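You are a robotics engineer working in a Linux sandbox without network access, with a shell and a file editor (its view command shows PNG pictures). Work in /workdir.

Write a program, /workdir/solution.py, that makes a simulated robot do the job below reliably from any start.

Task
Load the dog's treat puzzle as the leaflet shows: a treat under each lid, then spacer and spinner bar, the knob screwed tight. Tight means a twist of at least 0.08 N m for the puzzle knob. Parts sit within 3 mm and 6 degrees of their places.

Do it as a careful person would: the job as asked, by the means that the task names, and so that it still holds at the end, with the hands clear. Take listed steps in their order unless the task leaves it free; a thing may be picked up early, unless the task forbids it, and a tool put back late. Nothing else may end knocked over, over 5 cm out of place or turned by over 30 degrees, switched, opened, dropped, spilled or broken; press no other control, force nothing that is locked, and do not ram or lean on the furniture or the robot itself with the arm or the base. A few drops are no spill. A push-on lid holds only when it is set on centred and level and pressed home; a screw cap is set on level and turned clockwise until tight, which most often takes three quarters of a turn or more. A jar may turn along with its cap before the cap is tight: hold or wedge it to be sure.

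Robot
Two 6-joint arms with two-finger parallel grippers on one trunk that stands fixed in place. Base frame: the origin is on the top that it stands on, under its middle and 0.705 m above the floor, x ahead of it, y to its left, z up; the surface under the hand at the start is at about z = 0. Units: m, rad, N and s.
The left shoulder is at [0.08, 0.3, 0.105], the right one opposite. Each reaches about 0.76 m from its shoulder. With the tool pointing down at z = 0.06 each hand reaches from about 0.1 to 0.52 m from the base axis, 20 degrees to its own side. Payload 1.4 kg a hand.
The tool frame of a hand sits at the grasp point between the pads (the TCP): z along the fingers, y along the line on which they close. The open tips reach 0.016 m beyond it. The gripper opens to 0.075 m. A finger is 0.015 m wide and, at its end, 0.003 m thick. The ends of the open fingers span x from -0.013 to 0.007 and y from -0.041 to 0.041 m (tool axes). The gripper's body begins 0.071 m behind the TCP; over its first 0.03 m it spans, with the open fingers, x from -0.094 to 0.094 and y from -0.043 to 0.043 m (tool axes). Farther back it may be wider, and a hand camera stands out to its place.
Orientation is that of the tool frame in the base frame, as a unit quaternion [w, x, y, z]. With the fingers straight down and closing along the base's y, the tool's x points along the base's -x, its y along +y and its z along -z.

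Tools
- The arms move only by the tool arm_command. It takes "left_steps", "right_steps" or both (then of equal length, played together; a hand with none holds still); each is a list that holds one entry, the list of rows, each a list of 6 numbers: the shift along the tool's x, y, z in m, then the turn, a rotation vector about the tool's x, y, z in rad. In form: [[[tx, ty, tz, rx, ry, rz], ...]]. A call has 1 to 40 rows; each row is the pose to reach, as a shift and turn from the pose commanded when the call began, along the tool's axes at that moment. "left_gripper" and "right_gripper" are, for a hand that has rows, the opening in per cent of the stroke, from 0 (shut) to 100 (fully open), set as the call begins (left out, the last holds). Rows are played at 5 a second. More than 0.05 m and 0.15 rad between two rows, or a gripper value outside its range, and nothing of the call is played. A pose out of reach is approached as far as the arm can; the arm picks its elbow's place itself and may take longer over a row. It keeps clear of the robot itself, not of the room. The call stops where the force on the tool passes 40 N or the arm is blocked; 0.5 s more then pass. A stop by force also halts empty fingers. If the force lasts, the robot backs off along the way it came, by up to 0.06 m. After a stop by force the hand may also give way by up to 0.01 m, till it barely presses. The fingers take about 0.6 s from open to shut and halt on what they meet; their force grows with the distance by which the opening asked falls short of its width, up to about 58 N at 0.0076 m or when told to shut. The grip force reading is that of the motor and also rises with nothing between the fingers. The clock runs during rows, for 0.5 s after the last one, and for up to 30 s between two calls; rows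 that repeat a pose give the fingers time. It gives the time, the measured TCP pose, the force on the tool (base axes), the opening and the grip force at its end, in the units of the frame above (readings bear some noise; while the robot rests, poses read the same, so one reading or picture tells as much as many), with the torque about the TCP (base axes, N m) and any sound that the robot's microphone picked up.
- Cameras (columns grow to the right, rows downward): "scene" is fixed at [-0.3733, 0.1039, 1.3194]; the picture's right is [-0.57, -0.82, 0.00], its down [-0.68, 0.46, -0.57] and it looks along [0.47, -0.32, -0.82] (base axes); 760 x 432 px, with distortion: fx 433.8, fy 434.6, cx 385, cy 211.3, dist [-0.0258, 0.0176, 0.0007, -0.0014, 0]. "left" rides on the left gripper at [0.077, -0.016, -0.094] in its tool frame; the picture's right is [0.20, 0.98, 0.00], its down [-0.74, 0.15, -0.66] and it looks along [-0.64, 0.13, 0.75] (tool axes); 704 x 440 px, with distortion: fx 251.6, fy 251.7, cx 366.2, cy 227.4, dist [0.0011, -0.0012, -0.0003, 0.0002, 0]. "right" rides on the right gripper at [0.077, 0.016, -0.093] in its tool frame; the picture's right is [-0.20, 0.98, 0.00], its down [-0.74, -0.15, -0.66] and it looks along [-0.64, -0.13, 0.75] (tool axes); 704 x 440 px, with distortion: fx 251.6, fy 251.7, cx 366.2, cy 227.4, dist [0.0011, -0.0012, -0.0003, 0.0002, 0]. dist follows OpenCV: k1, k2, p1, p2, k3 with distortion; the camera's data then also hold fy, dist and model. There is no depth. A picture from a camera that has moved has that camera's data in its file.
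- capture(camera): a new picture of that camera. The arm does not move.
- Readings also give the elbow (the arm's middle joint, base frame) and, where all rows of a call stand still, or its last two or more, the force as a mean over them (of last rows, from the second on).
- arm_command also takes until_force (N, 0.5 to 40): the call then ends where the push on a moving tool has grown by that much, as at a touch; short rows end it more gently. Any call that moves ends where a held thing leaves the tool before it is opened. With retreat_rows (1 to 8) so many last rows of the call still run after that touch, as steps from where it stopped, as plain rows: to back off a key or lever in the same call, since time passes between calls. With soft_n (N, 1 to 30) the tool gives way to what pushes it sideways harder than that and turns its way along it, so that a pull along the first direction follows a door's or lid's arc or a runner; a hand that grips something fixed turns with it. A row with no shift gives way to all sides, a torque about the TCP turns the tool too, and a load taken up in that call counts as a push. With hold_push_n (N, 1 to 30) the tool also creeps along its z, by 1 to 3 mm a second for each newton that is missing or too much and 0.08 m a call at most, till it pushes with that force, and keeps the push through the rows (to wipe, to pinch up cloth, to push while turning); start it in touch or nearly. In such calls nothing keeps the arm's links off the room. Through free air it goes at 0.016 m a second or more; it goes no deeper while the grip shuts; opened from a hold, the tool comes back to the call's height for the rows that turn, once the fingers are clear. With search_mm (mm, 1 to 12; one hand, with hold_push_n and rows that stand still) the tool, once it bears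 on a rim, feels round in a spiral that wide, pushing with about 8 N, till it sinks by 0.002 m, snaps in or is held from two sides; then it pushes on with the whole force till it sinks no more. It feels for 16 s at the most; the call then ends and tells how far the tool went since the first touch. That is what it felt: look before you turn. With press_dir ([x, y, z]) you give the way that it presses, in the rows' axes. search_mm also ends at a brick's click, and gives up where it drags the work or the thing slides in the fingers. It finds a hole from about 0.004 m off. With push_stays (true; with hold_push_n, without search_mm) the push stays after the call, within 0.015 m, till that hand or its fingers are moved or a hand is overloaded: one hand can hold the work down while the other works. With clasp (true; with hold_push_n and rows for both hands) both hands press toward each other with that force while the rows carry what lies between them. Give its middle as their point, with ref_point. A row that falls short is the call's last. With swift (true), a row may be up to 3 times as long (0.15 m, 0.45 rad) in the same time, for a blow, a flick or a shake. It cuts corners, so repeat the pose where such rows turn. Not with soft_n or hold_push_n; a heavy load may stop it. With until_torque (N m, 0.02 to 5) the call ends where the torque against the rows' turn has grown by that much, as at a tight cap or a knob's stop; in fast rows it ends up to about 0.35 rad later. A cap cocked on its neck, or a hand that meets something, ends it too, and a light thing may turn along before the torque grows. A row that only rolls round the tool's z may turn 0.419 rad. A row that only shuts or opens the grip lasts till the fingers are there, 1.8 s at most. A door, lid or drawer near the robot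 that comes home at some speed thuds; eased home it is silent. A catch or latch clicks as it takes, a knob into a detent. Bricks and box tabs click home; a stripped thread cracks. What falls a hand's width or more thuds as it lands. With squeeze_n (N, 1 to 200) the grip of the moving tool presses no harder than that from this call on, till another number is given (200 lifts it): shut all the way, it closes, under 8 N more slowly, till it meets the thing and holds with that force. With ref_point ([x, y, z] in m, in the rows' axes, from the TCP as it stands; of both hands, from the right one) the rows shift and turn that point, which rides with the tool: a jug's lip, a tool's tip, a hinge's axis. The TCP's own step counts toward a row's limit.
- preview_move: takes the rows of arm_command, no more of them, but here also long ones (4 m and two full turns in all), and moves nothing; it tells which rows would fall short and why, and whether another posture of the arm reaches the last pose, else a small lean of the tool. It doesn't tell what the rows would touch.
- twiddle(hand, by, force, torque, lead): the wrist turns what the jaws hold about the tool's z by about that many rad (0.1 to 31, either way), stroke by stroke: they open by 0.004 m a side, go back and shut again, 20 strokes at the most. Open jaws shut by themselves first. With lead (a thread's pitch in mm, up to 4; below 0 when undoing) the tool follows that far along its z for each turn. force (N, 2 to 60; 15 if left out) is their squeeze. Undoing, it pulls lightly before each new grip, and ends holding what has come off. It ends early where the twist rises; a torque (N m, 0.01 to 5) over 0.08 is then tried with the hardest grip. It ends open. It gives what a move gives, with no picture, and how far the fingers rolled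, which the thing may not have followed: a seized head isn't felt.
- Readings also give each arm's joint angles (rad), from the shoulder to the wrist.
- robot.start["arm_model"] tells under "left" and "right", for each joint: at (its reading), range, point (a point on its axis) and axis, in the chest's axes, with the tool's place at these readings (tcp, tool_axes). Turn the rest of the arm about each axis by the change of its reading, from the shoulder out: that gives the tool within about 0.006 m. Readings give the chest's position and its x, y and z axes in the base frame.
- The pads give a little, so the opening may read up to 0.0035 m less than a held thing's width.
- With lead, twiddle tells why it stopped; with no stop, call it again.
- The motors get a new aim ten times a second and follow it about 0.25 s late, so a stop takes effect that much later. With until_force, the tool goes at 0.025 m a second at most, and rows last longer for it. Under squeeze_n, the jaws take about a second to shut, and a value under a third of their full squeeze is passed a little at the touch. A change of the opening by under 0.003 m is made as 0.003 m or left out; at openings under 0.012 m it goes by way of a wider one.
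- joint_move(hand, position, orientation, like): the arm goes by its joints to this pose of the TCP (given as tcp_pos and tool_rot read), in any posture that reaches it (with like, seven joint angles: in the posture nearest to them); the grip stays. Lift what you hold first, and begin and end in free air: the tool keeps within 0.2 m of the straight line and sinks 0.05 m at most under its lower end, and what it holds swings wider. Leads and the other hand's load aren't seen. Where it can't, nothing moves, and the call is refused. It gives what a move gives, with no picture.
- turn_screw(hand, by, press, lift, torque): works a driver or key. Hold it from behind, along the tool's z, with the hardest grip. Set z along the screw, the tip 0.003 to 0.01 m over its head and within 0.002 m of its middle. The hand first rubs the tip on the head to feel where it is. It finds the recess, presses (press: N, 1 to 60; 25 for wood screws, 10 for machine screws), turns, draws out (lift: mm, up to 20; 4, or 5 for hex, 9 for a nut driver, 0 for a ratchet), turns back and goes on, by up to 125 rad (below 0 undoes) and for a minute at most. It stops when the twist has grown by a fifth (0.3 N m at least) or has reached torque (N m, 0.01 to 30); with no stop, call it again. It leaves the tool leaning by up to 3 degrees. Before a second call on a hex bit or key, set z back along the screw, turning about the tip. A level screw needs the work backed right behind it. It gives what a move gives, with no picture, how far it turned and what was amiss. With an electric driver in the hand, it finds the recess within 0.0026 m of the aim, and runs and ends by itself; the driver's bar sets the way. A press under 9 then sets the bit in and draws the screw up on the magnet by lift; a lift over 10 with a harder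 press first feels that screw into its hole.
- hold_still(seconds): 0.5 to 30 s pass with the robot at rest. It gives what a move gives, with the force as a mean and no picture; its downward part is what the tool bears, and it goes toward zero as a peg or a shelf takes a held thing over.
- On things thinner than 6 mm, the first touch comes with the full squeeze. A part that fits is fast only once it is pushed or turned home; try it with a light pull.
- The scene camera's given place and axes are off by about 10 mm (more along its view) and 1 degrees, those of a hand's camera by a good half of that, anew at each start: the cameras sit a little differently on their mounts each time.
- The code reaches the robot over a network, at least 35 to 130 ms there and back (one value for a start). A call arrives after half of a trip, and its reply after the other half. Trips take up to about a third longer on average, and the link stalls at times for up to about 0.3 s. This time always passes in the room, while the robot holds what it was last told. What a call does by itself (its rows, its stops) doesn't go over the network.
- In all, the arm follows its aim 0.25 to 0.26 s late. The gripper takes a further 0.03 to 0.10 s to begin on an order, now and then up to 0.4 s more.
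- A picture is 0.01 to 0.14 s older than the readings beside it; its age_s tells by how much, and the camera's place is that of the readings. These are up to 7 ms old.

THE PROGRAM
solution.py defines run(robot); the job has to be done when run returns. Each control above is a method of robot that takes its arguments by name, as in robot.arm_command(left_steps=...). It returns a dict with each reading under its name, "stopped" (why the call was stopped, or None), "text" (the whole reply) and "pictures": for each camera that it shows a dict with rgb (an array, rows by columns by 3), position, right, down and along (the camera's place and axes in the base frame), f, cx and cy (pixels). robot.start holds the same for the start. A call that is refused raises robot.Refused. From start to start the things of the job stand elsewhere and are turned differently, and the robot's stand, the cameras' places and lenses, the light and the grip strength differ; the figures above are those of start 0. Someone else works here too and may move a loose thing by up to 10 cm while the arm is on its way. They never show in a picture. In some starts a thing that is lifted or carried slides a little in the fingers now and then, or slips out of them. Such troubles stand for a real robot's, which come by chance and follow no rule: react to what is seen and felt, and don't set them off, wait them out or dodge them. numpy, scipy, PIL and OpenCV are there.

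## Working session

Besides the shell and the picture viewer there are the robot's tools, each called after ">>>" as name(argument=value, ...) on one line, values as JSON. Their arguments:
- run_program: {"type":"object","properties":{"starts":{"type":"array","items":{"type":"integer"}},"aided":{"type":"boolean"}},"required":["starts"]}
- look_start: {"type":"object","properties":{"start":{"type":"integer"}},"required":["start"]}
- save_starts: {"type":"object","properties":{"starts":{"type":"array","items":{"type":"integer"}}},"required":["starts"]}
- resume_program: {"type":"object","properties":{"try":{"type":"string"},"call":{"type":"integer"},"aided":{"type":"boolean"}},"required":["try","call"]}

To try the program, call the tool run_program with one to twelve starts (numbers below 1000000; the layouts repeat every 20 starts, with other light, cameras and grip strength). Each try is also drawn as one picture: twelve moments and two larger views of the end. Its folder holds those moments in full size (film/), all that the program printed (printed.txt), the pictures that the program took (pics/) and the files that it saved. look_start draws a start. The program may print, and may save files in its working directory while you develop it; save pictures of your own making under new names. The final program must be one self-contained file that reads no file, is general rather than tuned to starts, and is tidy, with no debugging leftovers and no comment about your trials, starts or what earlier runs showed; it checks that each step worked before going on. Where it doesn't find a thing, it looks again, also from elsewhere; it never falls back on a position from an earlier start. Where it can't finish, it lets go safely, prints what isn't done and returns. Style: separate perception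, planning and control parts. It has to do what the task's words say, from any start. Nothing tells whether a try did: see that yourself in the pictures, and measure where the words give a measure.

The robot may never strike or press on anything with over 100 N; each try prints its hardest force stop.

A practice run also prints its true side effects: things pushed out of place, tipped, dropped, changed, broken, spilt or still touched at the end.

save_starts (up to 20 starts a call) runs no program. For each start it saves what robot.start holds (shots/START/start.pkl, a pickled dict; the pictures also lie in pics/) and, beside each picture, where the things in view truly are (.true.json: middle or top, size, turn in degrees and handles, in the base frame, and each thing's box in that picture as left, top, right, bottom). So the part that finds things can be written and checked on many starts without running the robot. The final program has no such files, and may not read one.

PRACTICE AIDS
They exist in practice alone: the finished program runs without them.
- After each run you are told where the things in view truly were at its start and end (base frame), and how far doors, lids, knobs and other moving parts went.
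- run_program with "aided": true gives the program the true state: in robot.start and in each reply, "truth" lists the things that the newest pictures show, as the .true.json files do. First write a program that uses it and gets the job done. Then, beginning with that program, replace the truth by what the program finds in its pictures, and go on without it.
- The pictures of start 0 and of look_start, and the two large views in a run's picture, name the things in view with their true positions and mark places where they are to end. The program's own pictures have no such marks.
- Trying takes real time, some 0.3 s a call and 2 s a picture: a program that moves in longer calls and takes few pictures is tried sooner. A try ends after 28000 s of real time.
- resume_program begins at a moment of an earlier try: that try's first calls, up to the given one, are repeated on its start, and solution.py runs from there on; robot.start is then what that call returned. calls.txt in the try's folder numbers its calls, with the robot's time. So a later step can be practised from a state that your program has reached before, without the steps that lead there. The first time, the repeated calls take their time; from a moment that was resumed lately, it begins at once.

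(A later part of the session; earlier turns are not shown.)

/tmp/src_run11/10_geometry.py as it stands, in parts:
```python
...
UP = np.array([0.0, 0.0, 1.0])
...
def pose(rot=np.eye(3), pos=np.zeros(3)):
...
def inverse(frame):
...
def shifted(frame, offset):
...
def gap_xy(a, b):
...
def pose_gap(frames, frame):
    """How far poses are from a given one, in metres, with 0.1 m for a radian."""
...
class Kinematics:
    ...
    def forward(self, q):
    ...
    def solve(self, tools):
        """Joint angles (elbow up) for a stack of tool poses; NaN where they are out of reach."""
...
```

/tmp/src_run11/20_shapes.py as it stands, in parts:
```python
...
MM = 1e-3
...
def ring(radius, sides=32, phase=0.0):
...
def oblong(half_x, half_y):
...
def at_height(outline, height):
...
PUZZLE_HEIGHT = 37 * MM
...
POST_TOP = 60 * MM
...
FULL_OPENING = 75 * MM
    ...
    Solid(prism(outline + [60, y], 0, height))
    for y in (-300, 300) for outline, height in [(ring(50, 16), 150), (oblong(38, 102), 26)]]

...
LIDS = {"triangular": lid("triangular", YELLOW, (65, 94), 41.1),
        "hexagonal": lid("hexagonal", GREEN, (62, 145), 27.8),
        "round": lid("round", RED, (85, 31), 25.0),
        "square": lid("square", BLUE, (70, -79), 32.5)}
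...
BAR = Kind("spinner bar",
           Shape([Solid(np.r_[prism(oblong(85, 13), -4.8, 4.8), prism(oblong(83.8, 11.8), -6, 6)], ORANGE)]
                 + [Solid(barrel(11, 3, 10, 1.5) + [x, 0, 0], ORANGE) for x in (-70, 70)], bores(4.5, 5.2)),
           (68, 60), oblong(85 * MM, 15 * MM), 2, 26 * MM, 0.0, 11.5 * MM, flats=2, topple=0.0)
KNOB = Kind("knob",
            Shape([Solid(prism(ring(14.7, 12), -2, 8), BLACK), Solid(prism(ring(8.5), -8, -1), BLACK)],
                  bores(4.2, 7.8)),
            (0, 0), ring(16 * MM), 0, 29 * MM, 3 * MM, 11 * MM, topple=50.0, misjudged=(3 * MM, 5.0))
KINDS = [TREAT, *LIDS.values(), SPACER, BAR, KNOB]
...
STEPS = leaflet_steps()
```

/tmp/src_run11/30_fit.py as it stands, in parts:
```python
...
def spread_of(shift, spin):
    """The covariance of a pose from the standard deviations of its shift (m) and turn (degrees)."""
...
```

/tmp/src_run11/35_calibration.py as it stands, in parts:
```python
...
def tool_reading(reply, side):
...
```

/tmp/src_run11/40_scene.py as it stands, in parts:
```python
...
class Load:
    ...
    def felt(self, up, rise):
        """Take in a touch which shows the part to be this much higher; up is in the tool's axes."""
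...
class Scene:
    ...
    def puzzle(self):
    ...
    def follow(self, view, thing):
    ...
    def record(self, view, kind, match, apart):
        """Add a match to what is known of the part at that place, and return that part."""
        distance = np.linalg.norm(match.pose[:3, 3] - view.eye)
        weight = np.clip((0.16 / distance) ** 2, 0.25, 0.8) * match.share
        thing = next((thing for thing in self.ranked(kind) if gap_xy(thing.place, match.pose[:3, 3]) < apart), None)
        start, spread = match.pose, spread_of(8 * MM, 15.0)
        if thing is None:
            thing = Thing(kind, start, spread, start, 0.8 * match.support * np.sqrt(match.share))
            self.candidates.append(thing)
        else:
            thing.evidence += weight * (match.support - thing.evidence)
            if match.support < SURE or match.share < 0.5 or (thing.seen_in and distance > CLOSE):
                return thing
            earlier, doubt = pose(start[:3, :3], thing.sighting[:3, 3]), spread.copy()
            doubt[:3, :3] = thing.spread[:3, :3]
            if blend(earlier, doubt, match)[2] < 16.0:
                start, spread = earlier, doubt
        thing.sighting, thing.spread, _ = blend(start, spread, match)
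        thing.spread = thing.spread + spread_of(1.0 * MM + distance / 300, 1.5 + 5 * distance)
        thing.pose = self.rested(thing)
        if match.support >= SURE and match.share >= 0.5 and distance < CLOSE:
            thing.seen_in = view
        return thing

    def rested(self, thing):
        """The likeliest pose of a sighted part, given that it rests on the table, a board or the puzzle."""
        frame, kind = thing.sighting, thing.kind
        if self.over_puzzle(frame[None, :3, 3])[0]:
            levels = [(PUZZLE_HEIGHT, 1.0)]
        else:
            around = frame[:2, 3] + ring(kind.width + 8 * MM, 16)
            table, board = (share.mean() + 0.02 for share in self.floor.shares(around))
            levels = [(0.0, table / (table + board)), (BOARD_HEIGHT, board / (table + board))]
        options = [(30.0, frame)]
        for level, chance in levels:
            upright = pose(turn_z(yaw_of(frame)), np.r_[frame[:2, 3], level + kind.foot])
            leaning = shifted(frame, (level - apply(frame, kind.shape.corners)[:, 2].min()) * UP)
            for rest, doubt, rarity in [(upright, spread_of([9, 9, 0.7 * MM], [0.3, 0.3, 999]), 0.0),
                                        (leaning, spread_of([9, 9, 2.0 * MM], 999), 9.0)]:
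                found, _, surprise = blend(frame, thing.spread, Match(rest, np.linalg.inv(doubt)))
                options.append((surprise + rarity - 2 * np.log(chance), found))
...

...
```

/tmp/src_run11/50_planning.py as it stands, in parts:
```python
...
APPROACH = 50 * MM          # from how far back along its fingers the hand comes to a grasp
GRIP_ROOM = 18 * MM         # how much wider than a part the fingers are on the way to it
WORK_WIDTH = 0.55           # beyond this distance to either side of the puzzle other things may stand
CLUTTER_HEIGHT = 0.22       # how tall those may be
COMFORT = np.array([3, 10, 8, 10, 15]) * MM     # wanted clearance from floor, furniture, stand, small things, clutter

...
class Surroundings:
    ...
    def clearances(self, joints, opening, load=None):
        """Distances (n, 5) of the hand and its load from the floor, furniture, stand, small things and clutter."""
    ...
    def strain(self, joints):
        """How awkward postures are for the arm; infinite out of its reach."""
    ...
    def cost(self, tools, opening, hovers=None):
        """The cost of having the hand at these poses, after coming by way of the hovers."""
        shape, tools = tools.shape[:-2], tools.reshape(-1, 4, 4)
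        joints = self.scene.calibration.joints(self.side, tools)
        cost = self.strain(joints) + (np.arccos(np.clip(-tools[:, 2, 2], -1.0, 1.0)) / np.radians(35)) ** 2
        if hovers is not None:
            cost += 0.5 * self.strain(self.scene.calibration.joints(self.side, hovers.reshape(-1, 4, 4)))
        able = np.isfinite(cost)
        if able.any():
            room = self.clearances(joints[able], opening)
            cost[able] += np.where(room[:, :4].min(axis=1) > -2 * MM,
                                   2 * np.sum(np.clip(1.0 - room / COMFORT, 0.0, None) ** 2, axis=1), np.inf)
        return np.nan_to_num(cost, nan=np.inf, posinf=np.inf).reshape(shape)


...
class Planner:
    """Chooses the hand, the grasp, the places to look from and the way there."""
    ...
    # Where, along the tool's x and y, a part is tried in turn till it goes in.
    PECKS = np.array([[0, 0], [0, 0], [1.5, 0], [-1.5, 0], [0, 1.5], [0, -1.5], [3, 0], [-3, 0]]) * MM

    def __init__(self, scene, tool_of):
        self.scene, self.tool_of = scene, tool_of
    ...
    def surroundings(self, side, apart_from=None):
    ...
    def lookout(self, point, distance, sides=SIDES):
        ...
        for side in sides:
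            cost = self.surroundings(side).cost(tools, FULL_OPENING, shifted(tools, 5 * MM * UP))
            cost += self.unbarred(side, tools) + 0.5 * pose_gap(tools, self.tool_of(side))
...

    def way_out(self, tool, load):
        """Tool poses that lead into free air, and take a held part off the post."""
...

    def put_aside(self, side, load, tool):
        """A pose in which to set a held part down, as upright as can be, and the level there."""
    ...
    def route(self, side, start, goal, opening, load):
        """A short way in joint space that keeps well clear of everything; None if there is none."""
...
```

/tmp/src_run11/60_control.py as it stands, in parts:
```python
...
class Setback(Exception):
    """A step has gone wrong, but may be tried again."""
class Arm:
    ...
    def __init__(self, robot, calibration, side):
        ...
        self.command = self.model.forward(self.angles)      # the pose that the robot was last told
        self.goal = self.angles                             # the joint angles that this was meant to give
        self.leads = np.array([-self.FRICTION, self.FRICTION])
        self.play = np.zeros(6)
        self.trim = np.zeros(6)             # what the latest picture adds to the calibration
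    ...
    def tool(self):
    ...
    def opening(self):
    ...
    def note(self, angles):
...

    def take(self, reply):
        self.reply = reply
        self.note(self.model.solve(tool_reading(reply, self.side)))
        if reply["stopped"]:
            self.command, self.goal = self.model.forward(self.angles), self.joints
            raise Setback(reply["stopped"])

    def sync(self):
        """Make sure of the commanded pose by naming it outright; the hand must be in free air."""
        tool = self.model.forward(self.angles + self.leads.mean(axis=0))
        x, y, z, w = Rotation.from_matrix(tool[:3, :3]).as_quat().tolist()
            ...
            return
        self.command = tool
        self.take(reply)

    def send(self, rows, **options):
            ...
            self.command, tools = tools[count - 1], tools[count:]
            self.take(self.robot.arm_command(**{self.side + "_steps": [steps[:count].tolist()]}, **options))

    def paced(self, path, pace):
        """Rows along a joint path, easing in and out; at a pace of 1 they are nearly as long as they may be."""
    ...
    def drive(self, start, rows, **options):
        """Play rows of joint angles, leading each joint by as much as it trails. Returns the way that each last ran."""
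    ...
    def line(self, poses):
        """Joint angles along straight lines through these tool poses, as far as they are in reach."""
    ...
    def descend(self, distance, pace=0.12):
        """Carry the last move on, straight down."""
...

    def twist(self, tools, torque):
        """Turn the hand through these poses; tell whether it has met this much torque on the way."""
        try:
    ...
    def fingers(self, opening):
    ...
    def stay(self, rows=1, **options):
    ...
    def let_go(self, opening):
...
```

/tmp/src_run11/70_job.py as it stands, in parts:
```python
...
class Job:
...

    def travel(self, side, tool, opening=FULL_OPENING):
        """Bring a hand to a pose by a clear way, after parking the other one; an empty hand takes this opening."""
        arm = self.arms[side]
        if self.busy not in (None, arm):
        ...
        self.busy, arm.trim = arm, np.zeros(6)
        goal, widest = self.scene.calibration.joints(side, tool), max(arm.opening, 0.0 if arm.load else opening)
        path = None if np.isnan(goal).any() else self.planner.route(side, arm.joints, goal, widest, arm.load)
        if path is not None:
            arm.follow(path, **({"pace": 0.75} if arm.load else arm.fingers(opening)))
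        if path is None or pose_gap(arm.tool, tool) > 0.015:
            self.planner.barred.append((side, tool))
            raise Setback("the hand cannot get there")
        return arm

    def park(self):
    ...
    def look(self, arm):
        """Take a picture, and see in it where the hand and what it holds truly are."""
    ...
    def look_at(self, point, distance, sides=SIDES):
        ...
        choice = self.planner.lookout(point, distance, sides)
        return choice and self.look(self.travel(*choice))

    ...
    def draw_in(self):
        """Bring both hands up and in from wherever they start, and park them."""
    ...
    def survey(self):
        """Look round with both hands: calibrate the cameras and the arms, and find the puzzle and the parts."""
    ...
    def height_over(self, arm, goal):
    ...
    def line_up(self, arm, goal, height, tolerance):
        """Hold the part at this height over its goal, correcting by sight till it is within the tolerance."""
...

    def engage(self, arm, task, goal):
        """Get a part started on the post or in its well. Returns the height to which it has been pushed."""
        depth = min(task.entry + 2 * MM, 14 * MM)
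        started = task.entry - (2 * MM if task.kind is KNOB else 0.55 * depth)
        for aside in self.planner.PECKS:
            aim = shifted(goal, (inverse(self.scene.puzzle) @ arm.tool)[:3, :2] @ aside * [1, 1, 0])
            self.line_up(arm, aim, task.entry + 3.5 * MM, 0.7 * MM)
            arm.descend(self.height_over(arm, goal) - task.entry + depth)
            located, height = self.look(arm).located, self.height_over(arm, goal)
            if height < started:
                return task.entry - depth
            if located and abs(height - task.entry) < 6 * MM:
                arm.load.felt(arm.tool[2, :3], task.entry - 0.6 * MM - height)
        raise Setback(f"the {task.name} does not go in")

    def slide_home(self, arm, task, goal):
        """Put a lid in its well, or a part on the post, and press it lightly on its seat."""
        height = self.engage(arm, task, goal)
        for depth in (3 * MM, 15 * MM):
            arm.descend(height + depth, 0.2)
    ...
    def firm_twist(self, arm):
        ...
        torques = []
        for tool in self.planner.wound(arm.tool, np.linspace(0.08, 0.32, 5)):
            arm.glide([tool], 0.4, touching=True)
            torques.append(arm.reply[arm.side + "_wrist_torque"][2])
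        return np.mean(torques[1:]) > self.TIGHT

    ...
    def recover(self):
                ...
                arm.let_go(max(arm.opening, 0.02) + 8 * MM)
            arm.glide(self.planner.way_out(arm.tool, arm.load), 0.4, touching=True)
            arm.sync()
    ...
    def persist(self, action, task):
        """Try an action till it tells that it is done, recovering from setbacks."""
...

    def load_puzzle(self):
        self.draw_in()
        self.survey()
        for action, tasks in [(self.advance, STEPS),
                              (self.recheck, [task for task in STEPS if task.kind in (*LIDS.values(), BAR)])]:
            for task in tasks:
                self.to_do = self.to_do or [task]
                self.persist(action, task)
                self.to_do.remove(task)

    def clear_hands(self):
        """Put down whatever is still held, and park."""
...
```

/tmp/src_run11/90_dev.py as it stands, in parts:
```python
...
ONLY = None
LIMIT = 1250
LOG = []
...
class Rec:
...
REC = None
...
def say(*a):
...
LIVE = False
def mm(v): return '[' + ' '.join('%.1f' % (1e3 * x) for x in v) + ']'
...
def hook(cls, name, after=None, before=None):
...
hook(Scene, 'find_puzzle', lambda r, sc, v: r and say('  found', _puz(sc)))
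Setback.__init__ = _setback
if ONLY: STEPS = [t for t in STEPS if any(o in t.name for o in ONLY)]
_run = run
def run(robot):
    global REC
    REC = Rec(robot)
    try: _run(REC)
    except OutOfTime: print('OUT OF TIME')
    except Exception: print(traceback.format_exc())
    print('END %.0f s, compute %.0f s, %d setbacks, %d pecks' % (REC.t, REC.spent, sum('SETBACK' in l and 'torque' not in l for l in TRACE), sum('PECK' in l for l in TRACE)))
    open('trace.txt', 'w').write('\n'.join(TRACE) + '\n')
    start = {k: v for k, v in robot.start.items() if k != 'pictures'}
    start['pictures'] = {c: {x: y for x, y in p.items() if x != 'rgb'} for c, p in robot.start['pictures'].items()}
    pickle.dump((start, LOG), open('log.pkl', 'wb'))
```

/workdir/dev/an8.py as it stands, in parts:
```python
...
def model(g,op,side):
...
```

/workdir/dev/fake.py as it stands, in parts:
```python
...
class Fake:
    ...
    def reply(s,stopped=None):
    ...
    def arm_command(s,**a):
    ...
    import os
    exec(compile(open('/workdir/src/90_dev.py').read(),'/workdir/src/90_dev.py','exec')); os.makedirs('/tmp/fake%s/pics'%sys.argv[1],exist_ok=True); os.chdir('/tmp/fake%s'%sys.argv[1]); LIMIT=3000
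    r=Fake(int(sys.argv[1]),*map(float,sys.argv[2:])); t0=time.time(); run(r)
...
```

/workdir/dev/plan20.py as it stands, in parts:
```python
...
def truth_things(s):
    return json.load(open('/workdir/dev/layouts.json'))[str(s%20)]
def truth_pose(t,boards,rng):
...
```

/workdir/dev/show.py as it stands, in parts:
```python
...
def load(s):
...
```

```bash
cd /workdir && python - <<'E'
import re
def sub(f, a, b):
    s = open(f).read(); assert s.count(a) == 1, (f, a, s.count(a)); open(f, 'w').write(s.replace(a, b))
C='src/60_control.py'
sub(C, '''        self.goal = self.angles                             # the joint angles that this was meant to give
''', '''        self.goal = self.angles                             # the joint angles that this was meant to give
        self.unsure = True                                  # whether that pose is only known from the readings
''')
sub(C, '''    def take(self, reply):
        self.reply = reply
        self.note(self.model.solve(tool_reading(reply, self.side)))
        if reply["stopped"]:
            self.command, self.goal = self.model.forward(self.angles), self.joints
            raise Setback(reply["stopped"])
''', '''    def take(self, reply):
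        """Take in the reply to a call; tell whether the arm has gone all the way."""
        self.reply, short = reply, "out of reach" in reply["text"]
        self.note(self.model.solve(tool_reading(reply, self.side)))
        if short or reply["stopped"]:
            self.command, self.goal, self.unsure = self.model.forward(self.angles), self.joints, True
        if reply["stopped"]:
            raise Setback(reply["stopped"])
        return not short
''')
sub(C, '''        self.command = tool
        self.take(reply)
''', '''        self.command, self.unsure = tool, False
        self.take(reply)
''')
sub(C, '''            self.take(self.robot.arm_command(**{self.side + "_steps": [steps[:count].tolist()]}, **options))
''', '''            if not self.take(self.robot.arm_command(**{self.side + "_steps": [steps[:count].tolist()]}, **options)):
                break
''')
sub(C, '''    def twist(self, tools, torque):
''', '''    def rub(self, radius):
        """Ease the push of a descent, slide round a circle, and push again in its middle."""
        middle, circle = self.calibration.tool(self.side, self.goal), ring(radius, 10)
        way = at_height(np.r_[[[0.0, 0.0]], circle, circle[:2], [[0.0, 0.0]]], 4 * MM)
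        self.drive(self.goal, self.line([middle, *pose(middle[:3, :3], middle[:3, 3] + way), middle]))

    def twist(self, tools, torque):
''')
P='src/50_planning.py'
sub(P, '''COMFORT = np.array([3, 10, 8, 10, 15]) * MM ''', '''COMFORT = np.array([3, 10, 12, 10, 15]) * MM''')
sub(P, '''        """The cost of having the hand at these poses, after coming by way of the hovers."""
        shape, tools = tools.shape[:-2], tools.reshape(-1, 4, 4)
        joints = self.scene.calibration.joints(self.side, tools)
        cost = self.strain(joints) + (np.arccos(np.clip(-tools[:, 2, 2], -1.0, 1.0)) / np.radians(35)) ** 2
        if hovers is not None:
            cost += 0.5 * self.strain(self.scene.calibration.joints(self.side, hovers.reshape(-1, 4, 4)))
        able = np.isfinite(cost)
        if able.any():
            room = self.clearances(joints[able], opening)
            cost[able] += np.where(room[:, :4].min(axis=1) > -2 * MM,
                                   2 * np.sum(np.clip(1.0 - room / COMFORT, 0.0, None) ** 2, axis=1), np.inf)
        return np.nan_to_num(cost, nan=np.inf, posinf=np.inf).reshape(shape)
''', '''        """The cost of having the hand at these poses, after coming by way of the hovers."""
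        cost = (np.arccos(np.clip(-tools[..., 2, 2], -1.0, 1.0)) / np.radians(35)) ** 2
        for share, poses in [(1.0, tools)] + ([] if hovers is None else [(0.5, hovers)]):
            joints = self.scene.calibration.joints(self.side, poses)
            cost += share * self.strain(joints)
            able = np.isfinite(cost)
            if able.any():
                room = self.clearances(joints[able], opening)
                cramp = 2 * share * np.sum(np.clip(1.0 - room / COMFORT, 0.0, None) ** 2, axis=1)
                cost[able] += np.where(room[:, :4].min(axis=1) > -2 * MM, cramp, np.inf)
        return np.nan_to_num(cost, nan=np.inf, posinf=np.inf)
''')
s=open(P).read(); a=s.index('    def way_out('); b=s.index('    def put_aside(')
open(P,'w').write(s[:a]+'''    def way_out(self, side, tool, opening, load):
        """Tool poses that lead up into free air, take a held part off the post and get clear of the stand."""
        rise = 3 * MM
        if load and gap_xy((tool @ load.pose)[:3, 3], self.scene.puzzle[:3, 3]) < 0.02:
            rise = max(rise, PUZZLE_HEIGHT + POST_TOP + load.kind.foot - (tool @ load.pose)[2, 3])
        ends = pose(tool[:3, :3], tool[:3, 3] + at_height(np.r_[[[0.0, 0.0]], ring(20 * MM, 8)], rise + 0.025))
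        joints = self.scene.calibration.joints(side, ends)
        able, room = np.isfinite(joints).all(axis=1), np.full(len(ends), -1.0)
        if able.any():
            room[able] = self.surroundings(side).clearances(joints[able], opening)[:, 2]
        return [shifted(tool, rise * UP), ends[np.argmax(np.minimum(room, 20 * MM))]]

'''+s[b:])
sub('src/20_shapes.py','(oblong(38, 102), 26)','(oblong(46, 110), 32)')
S='src/40_scene.py'
sub(S,'thing.pose = self.rested(thing)','thing.pose = self.rested(thing, (1.0 if view.located else 2.5) * MM)')
sub(S,'''    def rested(self, thing):
        """The likeliest pose of a sighted part, given that it rests on the table, a board or the puzzle."""
''','''    def rested(self, thing, leeway):
        """The likeliest pose of a sighted part, given that it rests on the table, a board or the puzzle.

        The leeway is how far the arm's calibration may be wrong about heights."""
''')
sub(S,'ring(kind.width + 8 * MM, 16)','ring(min(np.abs(kind.patch).max(), 26 * MM) + 15 * MM, 16)')
sub(S,'''[(upright, spread_of([9, 9, 0.7 * MM], [0.3, 0.3, 999]), 0.0),
                                        (leaning, spread_of([9, 9, 2.0 * MM], 999), 9.0)]''','''[(upright, spread_of([9, 9, leeway], [0.3, 0.3, 999]), 0.0),
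                                        (leaning, spread_of([9, 9, leeway + MM], 999), 9.0)]''')
J='src/70_job.py'
sub(J,'''    def travel(self, side, tool, opening=FULL_OPENING):
        """Bring a hand to a pose by a clear way, after parking the other one; an empty hand takes this opening."""
''','''    def travel(self, side, tool, opening=None):
        """Bring a hand to a pose by a clear way, after parking the other one; an empty hand may take an opening."""
''')
sub(J,'''        goal, widest = self.scene.calibration.joints(side, tool), max(arm.opening, 0.0 if arm.load else opening)
        path = None if np.isnan(goal).any() else self.planner.route(side, arm.joints, goal, widest, arm.load)
        if path is not None:
            arm.follow(path, **({"pace": 0.75} if arm.load else arm.fingers(opening)))
        if path is None or pose_gap(arm.tool, tool) > 0.015:
            self.planner.barred.append((side, tool))
            raise Setback("the hand cannot get there")
        return arm
''','''        goal, opening = self.scene.calibration.joints(side, tool), None if arm.load else opening
        path = None if np.isnan(goal).any() else self.planner.route(side, arm.joints, goal, arm.opening, arm.load)
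        if path is not None:
            arm.follow(path, 0.75 if arm.load else 1.0,
                       **(arm.fingers(opening) if opening and opening < arm.opening else {}))
        if path is None or pose_gap(arm.tool, tool) > 0.015:
            self.planner.barred.append((side, tool))
            raise Setback("the hand cannot get there")
        if arm.unsure:
            arm.sync()
        if opening and opening > arm.opening + 3 * MM:
            arm.let_go(opening)
        return arm
''')
sub(J,'return choice and self.look(self.travel(*choice))','return choice and self.look(self.travel(*choice, LOOKOUT_OPENING))')
sub(P,'''GRIP_ROOM = 18 * MM ''','''LOOKOUT_OPENING = 50 * MM   # enough to see between the fingers
GRIP_ROOM = 18 * MM ''')
sub(P,'.cost(tools, FULL_OPENING, shifted(tools, 5 * MM * UP))','.cost(tools, LOOKOUT_OPENING, shifted(tools, 5 * MM * UP))')
sub(J,'self.planner.way_out(arm.tool, arm.load)','self.planner.way_out(arm.side, arm.tool, arm.opening, arm.load)')
s=open(J).read(); a=s.index('    def engage('); b=s.index('    def slide_home(')
open(J,'w').write(s[:a]+'''    def engage(self, arm, task, goal):
        """Get a part started on the post or in its well. Returns the height to which it has been pushed."""
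        depth, is_lid = min(task.entry + 2 * MM, 14 * MM), task.kind in LIDS.values()
        started = task.entry - (2 * MM if task.kind is KNOB else min(task.entry, depth) / 2)
        for aside in self.planner.PECKS:
            aim = shifted(goal, (inverse(self.scene.puzzle) @ arm.tool)[:3, :2] @ aside * [1, 1, 0])
            self.line_up(arm, aim, task.entry + 3.5 * MM, 0.7 * MM)
            arm.descend(self.height_over(arm, goal) - task.entry + depth)
            for radius in [0.0, *(self.planner.CIRCLES if is_lid else ())]:
                if radius:
                    arm.rub(radius)
                located, height = self.look(arm).located, self.height_over(arm, goal)
                if height < started:
                    return task.entry - depth
            if located and not is_lid and abs(height - task.entry) < 6 * MM:
                arm.load.felt(arm.tool[2, :3], task.entry - 0.6 * MM - height)
        raise Setback(f"the {task.name} does not go in")

'''+s[b:])
sub(P,'''[3, 0], [-3, 0]]) * MM
''','''[3, 0], [-3, 0]]) * MM
    CIRCLES = np.array([2.0, 3.0, 4.0]) * MM     # on which a lid that rests on its well's rim is rubbed
''')
sub(J,'np.linspace(0.08, 0.32, 5)','np.linspace(0.08, 0.26, 4)')
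sub(J,'np.mean(torques[1:]) > self.TIGHT','np.mean(torques) > self.TIGHT')
E
grep -h " firm" runs/011*/trace.txt; grep -n "way_out\|FULL_OPENING" src/*.py dev/fake.py dev/plan20.py | cut -c1-120; sed -n 1,97p src/37_search.py | sed -n '/def postures/,$p'
python - <<'E'
import pickle
st,L=pickle.load(open('/workdir/runs/011_start46/log.pkl','rb'))
last=None
for t in [st['truth']]+[e['truth'] for e in L if e['ev']=='look']:
    for x in t:
        if 'leaf' in x['name'] and x['centre']!=last: print(x['centre'],x['yaw']); last=x['centre']
E
```

```text
423 765s   firm True [0.31, 0.2, 0.25, 0.21, 0.19]
423 787s   firm True [0.39, 0.29, 0.28, 0.22, 0.14]
418 759s   firm True [0.32, 0.23, 0.17, 0.13, 0.17]
441 843s   firm True [0.26, 0.35, 0.26, 0.11, 0.09]
441 739s   firm True [0.27, 0.27, 0.17, 0.27, 0.3]
474 827s   firm True [0.3, 0.21, 0.24, 0.17, 0.02]
427 822s   firm True [0.33, 0.28, 0.29, 0.19, 0.15]
477 842s   firm True [0.29, 0.32, 0.25, 0.24, 0.15]
449 800s   firm True [0.28, 0.22, 0.23, 0.12, 0.06]
662 958s   firm True [0.36, 0.33, 0.23, 0.17, 0.3]
432 782s   firm True [0.17, 0.14, 0.12, 0.22, 0.32]
405 730s   firm True [0.43, 0.39, 0.31, 0.29, 0.16]
src/20_shapes.py:166:FULL_OPENING = 75 * MM
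src/40_scene.py:77:        self.opening = FULL_OPENING if opening > FULL_OPENING - 1 * MM else round(opening, 3)
src/50_planning.py:283:    def way_out(self, side, tool, opening, load):
src/60_control.py:180:        return {self.side + "_gripper": float(np.clip(100 * opening / FULL_OPENING, 0.0, 100.0))}
src/70_job.py:406:            arm.glide(self.planner.way_out(arm.side, arm.tool, arm.opening, arm.load), 0.4, touching=T
def postures(kind, yaw):
    """Ways in which a part may lie whose patch points along yaw, each with the doubt in its angles."""
    if kind is BAR:
        return [(turn_z(yaw), [5.0, 5.0, 5.0])]
    if kind is SPACER:
        return [(np.eye(3), [3.0, 3.0, 1.0]), (turn_z(yaw) @ turn([0.0, np.pi / 2, 0.0]), [10.0, 10.0, 20.0])]
    if kind is KNOB:
        tipped = [turn_z(k * np.pi / 2) @ turn([0.0, 0.75, 0.0]) for k in range(4)]
        return [(rot, [15.0, 15.0, 25.0]) for rot in [np.eye(3)] + tipped]
    yaws = np.arange(0.0, 360.0 / kind.turns, 30.0) if kind.turns else [0.0]
    return [(turn_z(np.radians(angle)), [13.0, 13.0, 12.0]) for angle in yaws]


def fit_part(view, kind, place, doubt, ways):
    """The best match of a part near this place, whose covariance is doubt, over the given postures."""
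    matches = []
    for rot, angles in ways:
        spread = spread_of(0.0, angles)
        spread[:3, :3] = doubt
        matches.append(fit(view, kind.shape, pose(rot, place), spread))
    return max(matches, key=lambda match: match.support)
[0.538, -0.258, 0.133] -90.0
```

```bash
cd /workdir && python - <<'E'
f='src/90_dev.py'; s=open(f).read()
s=s.replace('''Setback.__init__ = _setback
''','''Setback.__init__ = _setback
hook(Arm, 'rub', lambda _, arm, r: say('  wiggled %.1f' % (1e3 * r), 'F', arm.reply[arm.side + '_wrist_force']))
hook(Arm, 'take', lambda r, arm, reply: r or say('  SHORT', reply['text'][reply['text'].index('out of reach') + 44:][:90].split('\\n')[0]))
RNG, TO_DROP = None, []
_travel, _engage = Job.travel, Job.engage
def travel(job, side, tool, opening=None):
    arm = job.arms[side]
    if arm.load and arm.load.kind in TO_DROP:
        TO_DROP.remove(arm.load.kind); share = RNG.choice([0.0, RNG.uniform(0.05, 1.0), RNG.uniform(0.7, 1.0)])
        path = job.planner.route(side, arm.joints, job.scene.calibration.joints(side, tool), arm.opening, arm.load)
        if share and path is not None:
            rows = arm.paced(np.vstack([arm.joints, path]), 0.75); arm.drive(arm.joints, rows[:1 + int(share * len(rows))])
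        say('  DROPPING', arm.load.kind.name, mm(arm.tool[:3, 3])); arm.stay(2, **arm.fingers(arm.opening + 0.008)); arm.stay(2, **arm.fingers(0.0))
        raise Setback('dropped on purpose')
    return _travel(job, side, tool, opening)
def engage(job, arm, task, goal):
    job.planner.PECKS = Planner.PECKS.copy()
    if OFF_AIM and task.kind in LIDS.values(): job.planner.PECKS[0] = ring(OFF_AIM, 1, RNG.uniform(0, 7))[0]
    return _engage(job, arm, task, goal)
Job.travel, Job.engage = travel, engage
''').replace('''    REC = Rec(robot)
''','''    REC = Rec(robot)
    global RNG
    RNG = np.random.default_rng(int(robot.start['pictures']['left']['f'] * 1000))
    TO_DROP[:] = [KINDS[i] for i in RNG.choice(8, DROPS, replace=False, p=[0.16, 0.1, 0.1, 0.1, 0.1, 0.16, 0.14, 0.14])]
''').replace('LIMIT = 1250','LIMIT = 1500\nDROPS, OFF_AIM = 2, 1.6e-3')
open(f,'w').write(s)
f='src/70_job.py'; s=open(f).read()
a=s.index('    def load_puzzle('); b=s.index('    def clear_hands(')
s=s[:a]+'''    def load_puzzle(self):
        self.draw_in()
        self.survey()
        for task in STEPS:
            self.persist(self.advance, task)
            self.to_do.remove(task)
        for task in [task for task in STEPS if task.kind in (*LIDS.values(), BAR)]:
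            self.to_do = [task]
            self.persist(self.recheck, task)

'''+s[b:]
open(f,'w').write(s)
E
dev/build.sh; sed -n 1,140p dev/fake.py | cut -c1-170 | sed -n '60,140p'
```

```text
2412 solution.py
    def fingers(s,k,w):
        held=[t for t in s.things if t['held']==k]
        if held:
            if w>held[0]['kind'].width: s.drop(held[0]); s.open[k]=w
            return
        for th in s.things:
            L=inverse(s.tool(k))@th['pose']; g=apply(L,[th['kind'].hold*UP])[0]
            if th['held'] is None and w<th['kind'].width<s.open[k]+.002 and abs(g[0])<.012 and abs(g[1])<s.open[k]/2 and -.01<g[2]<.024:
                L[1,3]-=g[1]; th['pose'],th['held']=L,k; s.open[k]=th['kind'].width-.001; return
        s.open[k]=w
    def arm_command(s,**a):
        s.tick(); stopped=None; s.tq=0.
        for k in SIDES:
            if k+'_steps' not in a: continue
            rows=np.array(a[k+'_steps'][0]); assert 1<=len(rows)<=40 and np.isfinite(rows).all(); json.dumps(a)
            Ts=pose(turn(rows[:,3:]),rows[:,:3])
            for A,B in zip([np.eye(4),*Ts],Ts):
                d=np.linalg.norm(step_between(A,B).reshape(2,3),axis=1)
                if d[0]>.05 or d[1]>.15: raise Refused('row too long %s'%d)
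            if k+'_gripper' in a: s.fingers(k,a[k+'_gripper']*.00075)
            for T in s.cmd[k]@Ts:
                s.go(k,T); s.t+=.2
                for th in s.things:
                    if th['held']==k and s.rng.random()<s.slip/60 and s.tool(k)[2,3]>.06 and not th.get('screw'):
                        s.drop(th); s.open[k]=0.; stopped='the held thing left the tool'; print('   FAKE slip',th['kind'].name,th['pose'][:3,3])
                if s.tq>a.get('until_torque',9): stopped='the torque grew'
                if stopped: s.cmd[k]=s.cal.arms[k].forward(s.q[k]); break
            s.q[k]=s.q[k]+s.rng.normal(size=6)*.0007*(np.abs(rows).max()>0)
            if s.rng.random()<s.move/40:
                c=[t for t in s.things if t['held'] is None and np.any(abs(t['pose'][:2,3]-s.puzzle[:2,3])>[.11,.13])]
                if c:
                    th=min(c,key=lambda t:gap_xy(t['pose'][:3,3],s.tool(k)[:3,3])); T=shifted(th['pose'],np.r_[s.rng.uniform(-.07,.07,2),0])
                    if np.any(abs(T[:2,3]-s.puzzle[:2,3])>[.15,.17]) and s.tool(k)[2,3]>.08: th['pose']=T; s.drop(th); print('   FAKE moved',th['kind'].name)
        s.t+=.5; return s.reply(stopped)
    def joint_move(s,hand,position,orientation,like=None):
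        s.tick(); w,x,y,z=orientation; s.go(hand,pose(Rotation.from_quat([x,y,z,w]).as_matrix(),position)); s.t+=1.2; return s.reply()
    def hold_still(s,seconds): s.tick(); s.t+=seconds; return s.reply()
    def preview_move(s,**a): s.tick(); r=s.reply(); r['text']='every row is in reach'; return r
    def twiddle(s,hand,by,**a):
        s.tick(); s.t+=20
        for th in s.things:
            if th['held']==hand or (th['kind'] is KNOB and gap_xy(th['pose'][:3,3],s.tool(hand)[:3,3])<.01):
                s.drop(th)
                if gap_xy(th['pose'][:3,3],s.puzzle[:3,3])<.002: th['pose'][2,3]=.037+.056
        s.open[hand]=.036; r=s.reply(); r['text']='twiddle: the twist rose'; return r
    def capture(s,camera):
        s.tick(); k=camera; p=dict(s.start['pictures'][k]); T=s.cal.arms[k].forward(s.q[k])@s.cal.seats[k]; s.npic+=1
        p.update(position=T[:3,3],right=T[:3,0],down=T[:3,1],along=T[:3,2],rgb=s.render(k,p)); out=dict(pictures={k:p},truth=s.truth()); cv2.imwrite('pics/%03d_%s.png'%(s
    def render(s,k,p):
        C=s.cal.camera(k,s.q[k]); H,W=p['rgb'].shape[:2]; v,u=np.mgrid[:H,:W]
        rays=(np.dstack([(u-p['cx'])/p['f'],(v-p['cy'])/p['fy'],np.ones((H,W))])@C[:3,:3].T).astype(np.float32); eye=C[:3,3]
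        z=np.where(rays[...,2]<-1e-3,-eye[2]/np.minimum(rays[...,2],-1e-3),9.); hit=eye+rays*z[...,None]
        im=(PAINT[TABLE]*(1+.05*np.sin(hit[...,:1]*300)*np.sin(hit[...,1:2]*20))).astype(np.float32); im[z>=9]=.5
        items=[(Solid(prism(oblong(170,122.5),0,9),WHITE),pose(pos=b),None) for b in s.boards]+[(Solid(LEAFLET.corners/MM,WHITE),s.leaf,None),(BLOCK,s.puzzle,None),(POST,
        items+=[(so,s.pose_of(th),th['kind']) for th in s.things for so in th['kind'].shape.solids]+[(so,s.tool(k),None) for so in gripper(round(s.open[k],3)).solids[:4]]
        def cast(so,e,r):
            a=so.planes@np.r_[e,1]; b=r@so.planes[:,:3].T.astype(np.float32); t=-a.astype(np.float32)/np.where(abs(b)<1e-9,1e-9,b)
            tin=np.where(b<0,t,-1); tout=np.where(b<0,99,t); return tin.max(-1),tout.min(-1),tin.argmax(-1),tout.argmin(-1)
        for so,T,kind in items:
            c=apply(inverse(C)@T,so.corners)
            if c[:,2].max()<.01: continue
            if c[:,2].min()>.005:
                px=c[:,:2]/c[:,2:]*p['f']+[p['cx'],p['cy']]; lo=np.clip(px.min(0)-2,0,[W,H]).astype(int); hi=np.clip(px.max(0)+2,0,[W,H]).astype(int)
            else: lo,hi=(0,0),(W,H)
            w=np.s_[lo[1]:hi[1],lo[0]:hi[0]]
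            if rays[w].size==0: continue
            e=apply(inverse(T),[eye])[0]; r=rays[w]@T[:3,:3].astype(np.float32); tin,tout,f,_=cast(so,e,r); m=(tin<tout)&(tin>0)&(tin<z[w])
            col=PAINT[BEECH if so is BLOCK else so.colour]*(.82+.18*(so.planes[:,:3]@T[:3,:3].T@unit([-.3,.4,1])))[f][...,None]; loc=e+r*tin[...,None]
            if so is BLOCK:
                for task in ALL[:4]:
                    mm=m&(loc[...,2]>-1e-4)&(gap_xy(loc,task.place[:3,3])<.04); mm[mm]=task.cavity.distance(loc[mm])<0
                    _,o,_,_=cast(task.cavity,e,r[mm]); tin[mm]=np.minimum(o,(-.03-e[2])/r[mm][:,2]); col[mm]*=.5
            if kind in (SPACER,BAR): col[(np.hypot(loc[...,0],loc[...,1])<.0045)]*=.4
            im[w][m]=col[m]; z[w][m]=tin[m]
        return np.clip(cv2.GaussianBlur(im,(0,0),.7)*255+s.rng.normal(size=im.shape)*1.5,0,255).astype(np.uint8)
if __name__=='__main__':
    import os
    exec(compile(open('/workdir/src/90_dev.py').read(),'/workdir/src/90_dev.py','exec')); os.makedirs('/tmp/fake%s/pics'%sys.argv[1],exist_ok=True); os.chdir('/tmp/fake%s
    r=Fake(int(sys.argv[1]),*map(float,sys.argv[2:])); t0=time.time(); run(r)
    print('sim %.0f s, compute %.0f s, calls %d, pics %d, real %.0f'%(r.t,r.compute,r.n,r.npic,time.time()-t0))
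    for th in r.things: T=inverse(r.puzzle)@r.pose_of(th); print(th['kind'].name,T[:3,3]*1e3,'yaw %.0f'%np.degrees(yaw_of(T)),end='; ')
```

```bash
cd /workdir && (timeout 550 python dev/fake.py 11 > /tmp/f11.txt 2>&1 &  timeout 550 python dev/fake.py 16 > /tmp/f16.txt 2>&1; wait); tail -n 8 /tmp/f11.txt /tmp/f16.txt | cut -c1-600; grep -h "SETBACK\|DROPP" /tmp/fake11/trace.txt /tmp/fake16/trace.txt | grep -v torque
```

```text
==> /tmp/f11.txt <==

==> /tmp/f16.txt <==
END 771 s, compute 60 s, 9 setbacks, 0 pecks
sim 771 s, compute 60 s, calls 467, pics 151, real 134
round lid [-49.6   62.71  10.5 ] yaw -134; treat [-50.77  62.06 -19.8 ] yaw 90; square lid [-49.28 -61.41  10.5 ] yaw 180; treat [-50.3  -60.96 -19.8 ] yaw -90; triangular lid [46.15 60.91 10.5 ] yaw 0; treat [ 48.76 -62.25 -19.8 ] yaw -90; hexagonal lid [ 48.85 -60.97  10.5 ] yaw 120; treat [ 43.5   61.81 -19.8 ] yaw 90; spacer [-0.9   0.53 19.1 ] yaw -32; spinner bar [ 0.32  0.24 43.2 ] yaw -90; knob [ 0.17  0.17 57.2 ] yaw 39; 
142 226s   DROPPING triangular lid [329.9 -66.6 196.8]
144 228s SETBACK dropped on purpose
290 455s   DROPPING knob [333.8 -263.3 161.6]
292 457s SETBACK dropped on purpose
330 515s SETBACK the knob has left its place
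339 524s SETBACK the knob has left its place
348 534s SETBACK the knob has left its place
357 544s SETBACK the knob has left its place
366 553s SETBACK the knob has left its place
375 563s SETBACK the knob has left its place
384 572s SETBACK the knob has left its placegrep: /tmp/fake11/trace.txt: No such file or directory
```

```bash
cd /workdir && awk '$1>=290 && $1<=342' /tmp/fake16/trace.txt | cut -c1-170; awk '$1>=380 && $1<=400' /tmp/fake16/trace.txt | cut -c1-170; ls /tmp/fake11/pics | tail -2; cat > /tmp/live.py <<'E'
import faulthandler,sys; faulthandler.dump_traceback_later(240, exit=True)
sys.argv=sys.argv[1:]; sys.path.insert(0,'/workdir/dev')
src=open('/workdir/dev/fake.py').read().replace("    r=Fake(","    LIVE=True; r=Fake(")
exec(compile(src,'fake.py','exec'))
E
python -u /tmp/live.py x 11 > /tmp/f11.txt 2>&1; tail -n 30 /tmp/f11.txt | cut -c1-170
```

```text
290 455s   DROPPING knob [333.8 -263.3 161.6]
292 457s SETBACK dropped on purpose
292 457s   recover
293 458s   grip w 0.0 f 5.0
297 461s   measured knob sup 0.00 share 1.00 [0.0 0.0 0.0] [0.0 0.0 0.0] err [-66.1 105.7 55.4] yaw - tilt 0/0
297 461s   measured knob sup 0.00 share 1.00 [0.0 0.0 0.0] [0.0 -0.0 0.0] err [-66.1 105.7 55.4] yaw - tilt 0/0
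297 461s   knob height False
297 461s   in place knob False
297 461s   look_at [267.2 -159.2 92.9] 0.17
300 466s   measured knob sup 0.00 share 1.00 [0.5 -0.1 0.9] [0.0 0.2 -0.0] err [-65.6 105.6 56.3] yaw - tilt 0/0
300 466s   measured knob sup 0.00 share 1.00 [0.5 -0.2 0.9] [0.1 0.2 -0.0] err [-65.6 105.5 56.3] yaw - tilt 0/0
300 466s   knob height False
300 466s   in place knob False
300 466s   look_at [267.2 -159.3 92.9] 0.20
302 469s   measured knob sup 0.00 share 1.00 [0.0 0.0 -0.0] [-0.0 0.0 0.0] err [-66.1 105.6 55.4] yaw - tilt 0/0
302 469s   measured knob sup 0.00 share 1.00 [0.0 0.0 -0.0] [0.0 0.0 -0.0] err [-66.1 105.6 55.4] yaw - tilt 0/0
302 469s   knob height False
302 469s   in place knob False
302 469s   look_at [331.1 -263.6 44.7] 0.17
304 473s   plan ('right', 0.3, 'lean', '[0.0]', '') [334.6 -263.6 44.7] ev 0.68 err [1.3 1.3 -0.3] yaw - tilt 0/0
306 477s   plan ('right', -0.5, 'lean', '[0.0]', '') [334.2 -264.4 44.7] ev 0.70 err [0.9 0.5 -0.3] yaw - tilt 0/0
309 482s   grip w 28.0 f 5.0
311 484s   load True loc 2 hand [-0.4 0.1 13.8] bias [-0.1 -0.0 0.2] puz [67.6 -106.3 58.2] tilt [0.2] w 28.0 err [1.0 0.5 -0.8] yaw - tilt 0/0
313 489s   load False loc 2 hand [-0.4 0.1 13.8] bias [-0.1 -0.0 0.2] puz [0.4 0.3 81.1] tilt [0.1] w 28.0 err [1.0 1.5 -0.7] yaw - tilt 0/0
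315 491s   load False loc 1 hand [-0.4 0.1 13.8] bias [-0.1 -0.0 0.2] puz [-0.0 0.3 70.9] tilt [0.1] w 28.0 err [1.0 1.4 -0.7] yaw - tilt 0/0
316 493s   descended 16.7 F [0. 0. 0.]
317 493s   load False loc 0 hand [-0.4 0.1 13.8] bias [-0.1 -0.0 0.2] puz [0.5 0.1 63.6] tilt [0.2] w 28.0 err [1.1 1.5 -0.7] yaw - tilt 0/0
318 498s   twist False j6 1.59 Tz 0.0
319 498s   load False loc 2 hand [-0.4 0.1 13.8] bias [-0.1 -0.0 0.2] puz [0.1 -0.9 63.1] tilt [0.8] w 28.0 err [0.2 0.3 -0.6] yaw - tilt 1/1
321 499s   load False loc 1 hand [-0.4 0.1 13.8] bias [-0.1 -0.0 0.2] puz [-0.2 -1.1 62.9] tilt [0.9] w 28.0 err [0.1 0.2 -0.7] yaw - tilt 1/1
328 512s   measured knob sup 0.43 share 1.00 [-1.4 0.8 -1.1] [1.3 0.8 4.3] err [-1.2 1.7 -1.0] yaw - tilt 2/0
328 512s   measured knob sup 0.40 share 1.00 [-1.3 0.8 -1.0] [2.0 0.5 -6.8] err [-1.1 1.7 -0.9] yaw - tilt 2/0
328 512s   knob height [8.9]
330 515s   grip w 23.0 f 5.0
330 515s SETBACK the knob has left its place
330 515s   recover
334 519s   measured knob sup 0.42 share 1.00 [-1.5 0.7 -1.3] [1.2 1.6 6.3] err [-1.3 1.6 -1.2] yaw - tilt 2/0
334 519s   measured knob sup 0.42 share 1.00 [-1.4 0.7 -1.1] [1.2 1.5 -7.7] err [-1.2 1.5 -1.0] yaw - tilt 2/0
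334 519s   knob height [8.8]
334 519s   in place knob True
337 522s   measured knob sup 0.44 share 1.00 [-1.4 1.2 -1.0] [1.3 1.7 5.2] err [-1.2 2.1 -0.9] yaw - tilt 2/0
337 522s   measured knob sup 0.42 share 1.00 [-1.4 1.2 -1.1] [0.7 1.1 -7.2] err [-1.2 2.1 -1.0] yaw - tilt 1/0
337 522s   knob height [9.4]
339 524s   grip w 23.0 f 5.0
339 524s SETBACK the knob has left its place
339 524s   recover
382 569s   measured knob sup 0.42 share 1.00 [-1.5 1.1 -1.1] [1.2 0.7 6.5] err [-1.4 2.0 -1.1] yaw - tilt 1/0
382 569s   measured knob sup 0.42 share 1.00 [-1.4 1.0 -0.7] [1.7 0.8 -6.3] err [-1.3 1.9 -0.7] yaw - tilt 2/0
382 569s   knob height [9.3]
384 572s   grip w 23.0 f 5.0
384 572s SETBACK the knob has left its place
384 572s   recover
388 576s   measured knob sup 0.71 share 1.00 [-1.6 1.1 -1.9] [-0.7 -0.7 4.5] err [-1.5 2.0 -1.8] yaw - tilt 1/0
388 576s   measured knob sup 0.69 share 1.00 [-1.5 1.1 -1.9] [-0.2 -1.2 -8.2] err [-1.5 2.0 -1.8] yaw - tilt 1/0
388 576s   knob height [8.7]
388 576s   in place knob True
391 579s   measured knob sup 0.71 share 1.00 [-1.5 1.3 -1.8] [0.2 0.6 5.2] err [-1.5 2.2 -1.7] yaw - tilt 1/0
391 579s   measured knob sup 0.70 share 1.00 [-1.5 1.3 -1.7] [-0.0 0.3 -8.8] err [-1.4 2.2 -1.6] yaw - tilt 0/0
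391 579s   knob height [8.9]
393 582s   grip w 28.0 f 5.0
395 590s   twist False j6 1.69 Tz 0.0
399 600s   measured knob sup 0.71 share 1.00 [-1.4 1.6 -2.6] [-0.1 -0.6 -8.0] err [-1.3 2.1 -1.0] yaw - tilt 1/0
399 600s   measured knob sup 0.72 share 1.00 [-1.4 1.5 -2.6] [-0.2 -0.6 5.5] err [-1.3 2.1 -1.0] yaw - tilt 1/0
399 600s   knob height [8.2]
400 601s   grip w 28.0 f 5.0
959_right.png
961_right.png
474 1102s   look_at [245.7 -157.0 55.6] 0.19
478 1115s   look_at [275.5 -37.4 57.0] 0.17
481 1126s   look_at [305.2 -109.9 57.9] 0.17
484 1138s   look_at [337.5 72.4 20.0] 0.27
486 1142s   look_at [255.7 44.8 59.4] 0.17
488 1149s   look_at [335.7 -34.2 55.3] 0.17
491 1158s   look_at [393.3 42.8 54.7] 0.17
494 1166s   look_at [393.3 42.8 54.7] 0.19
496 1171s   look_at [335.2 39.3 54.2] 0.17
499 1182s   look_at [319.2 19.9 58.6] 0.17
502 1193s   look_at [337.5 72.4 20.0] 0.27
Timeout (0:04:00)!
Thread 0x00007f65b04bd780 (most recent call first):
  File "/workdir/src/20_shapes.py", line 96 in distance
  File "/workdir/src/50_planning.py", line 83 in clearances
  File "/workdir/src/50_planning.py", line 105 in cost
  File "/workdir/src/50_planning.py", line 161 in lookout
  File "/workdir/src/70_job.py", line 73 in look_at
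  File "/workdir/src/90_dev.py", line 48 in g
  File "/workdir/src/70_job.py", line 145 in find
  File "/workdir/src/70_job.py", line 434 in advance
  File "/workdir/src/70_job.py", line 422 in persist
  File "/workdir/src/90_dev.py", line 48 in g
  File "/workdir/src/70_job.py", line 455 in load_puzzle
  File "/workdir/src/70_job.py", line 478 in run
  File "/workdir/src/90_dev.py", line 117 in run
  File "fake.py", line 138 in <module>
  File "/tmp/live.py", line 4 in <module>
```

```bash
cd /workdir && grep -n "DROPP\|SETBACK\|TASK" /tmp/f11.txt | cut -c1-120 | tail -22; awk '/DROPPING spacer/{p=1} p' /tmp/f11.txt | head -50 | cut -c1-150; sed -n 30,59p dev/fake.py | cut -c1-220
```

```text
11: 29  49s == TASK advance treat in the hexagonal well
22: 50  86s == TASK advance treat in the triangular well
31: 67 107s == TASK advance treat in the square well
41: 86 135s == TASK advance treat in the round well
51:105 164s == TASK advance hexagonal lid
66:129 198s == TASK advance triangular lid
71:138 215s   DROPPING triangular lid [336.3 74.3 121.1]
72:140 217s SETBACK dropped on purpose
85:158 252s SETBACK the triangular lid is not where it was
97:174 287s SETBACK the triangular lid is not where it was
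109:189 320s SETBACK the triangular lid is not where it was
121:208 371s SETBACK the triangular lid is not where it was
133:223 401s SETBACK the triangular lid is not where it was
146:243 457s SETBACK the triangular lid is not where it was
159:262 505s SETBACK the triangular lid is not where it was
172:281 557s SETBACK the triangular lid is not where it was
184:298 598s SETBACK the triangular lid is not where it was
225:388 865s SETBACK the triangular lid is not where it was
        for th in s.things:
            T=s.pose_of(th); out.append(dict(name=inv[th['kind']],centre=list(T[:3,3]),yaw=np.degrees(yaw_of(T)),tilt=np.degrees(tilt_of(T))))
        return out
    def floor(s,p): return .009*any(np.all(abs(p[:2]-b[:2])<[.17,.1225]) for b in s.boards)
    def rest_z(s,th,T):
        k=th['kind']; L=inverse(s.puzzle)@T; p=L[:3,3]
        if np.any(abs(p[:2])>[.1,.12]): return s.floor(T[:3,3])+k.foot
        for task in ALL:
            if task.kind is k:
                d=gap_xy(p,task.place[:3,3]); tol=.008 if k is TREAT else .0017 if k in LIDS.values() else .0011
                if d<tol: return .037+task.place[2,3]+(max(task.release-th.get('screw',0)*.0002,0) if k is KNOB else 0)
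                if d<.012 and k is not TREAT: return .037+task.place[2,3]+task.entry
        return .037+k.foot
    def go(s,k,T):
        s.cmd[k]=T; q=s.cal.arms[k].solve(T)
        if np.isnan(q).any(): return
        D=Arm.FRICTION*.9; new=np.clip(s.q[k],q-D,q+D); old=s.q[k]; s.q[k]=new
        for th in s.things:
            if th['held']==k:
                P=s.pose_of(th); was=s.cal.tool(k,old)@th['pose']
                if th['kind'] is KNOB and (th.get('screw',0)>.3 or (gap_xy(P[:3,3],s.puzzle[:3,3])<.0012 and P[2,3]<s.rest_z(th,P)+.0005)):
                    d=-wrap(yaw_of(P)-yaw_of(was)); th['screw']=max(th.get('screw',0)+d,0)
                    if th['screw']>37.5: th['screw']=37.5; s.tq=.25 if d>.005 else s.tq
                    if th['screw']>.3:
                        p=np.r_[s.puzzle[:2,3],0]; p[2]=s.rest_z(th,pose(pos=p)); s.q[k]=s.cal.joints(k,shifted(s.tool(k),p-P[:3,3])); continue
                if tilt_of(P)<.2:
                    low=s.rest_z(th,P); was=(s.cal.tool(k,old)@th['pose'])[2,3]
                    if P[2,3]<low and was>low-.002: s.q[k]=s.cal.joints(k,shifted(s.tool(k),(low-P[2,3])*UP))
    def drop(s,th):
        T=s.pose_of(th); th['held']=None; T=pose(turn_z(yaw_of(T)) if tilt_of(T)<1 else np.eye(3),T[:3,3].copy()); T[2,3]=s.rest_z(th,T); th['pose']=T
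```

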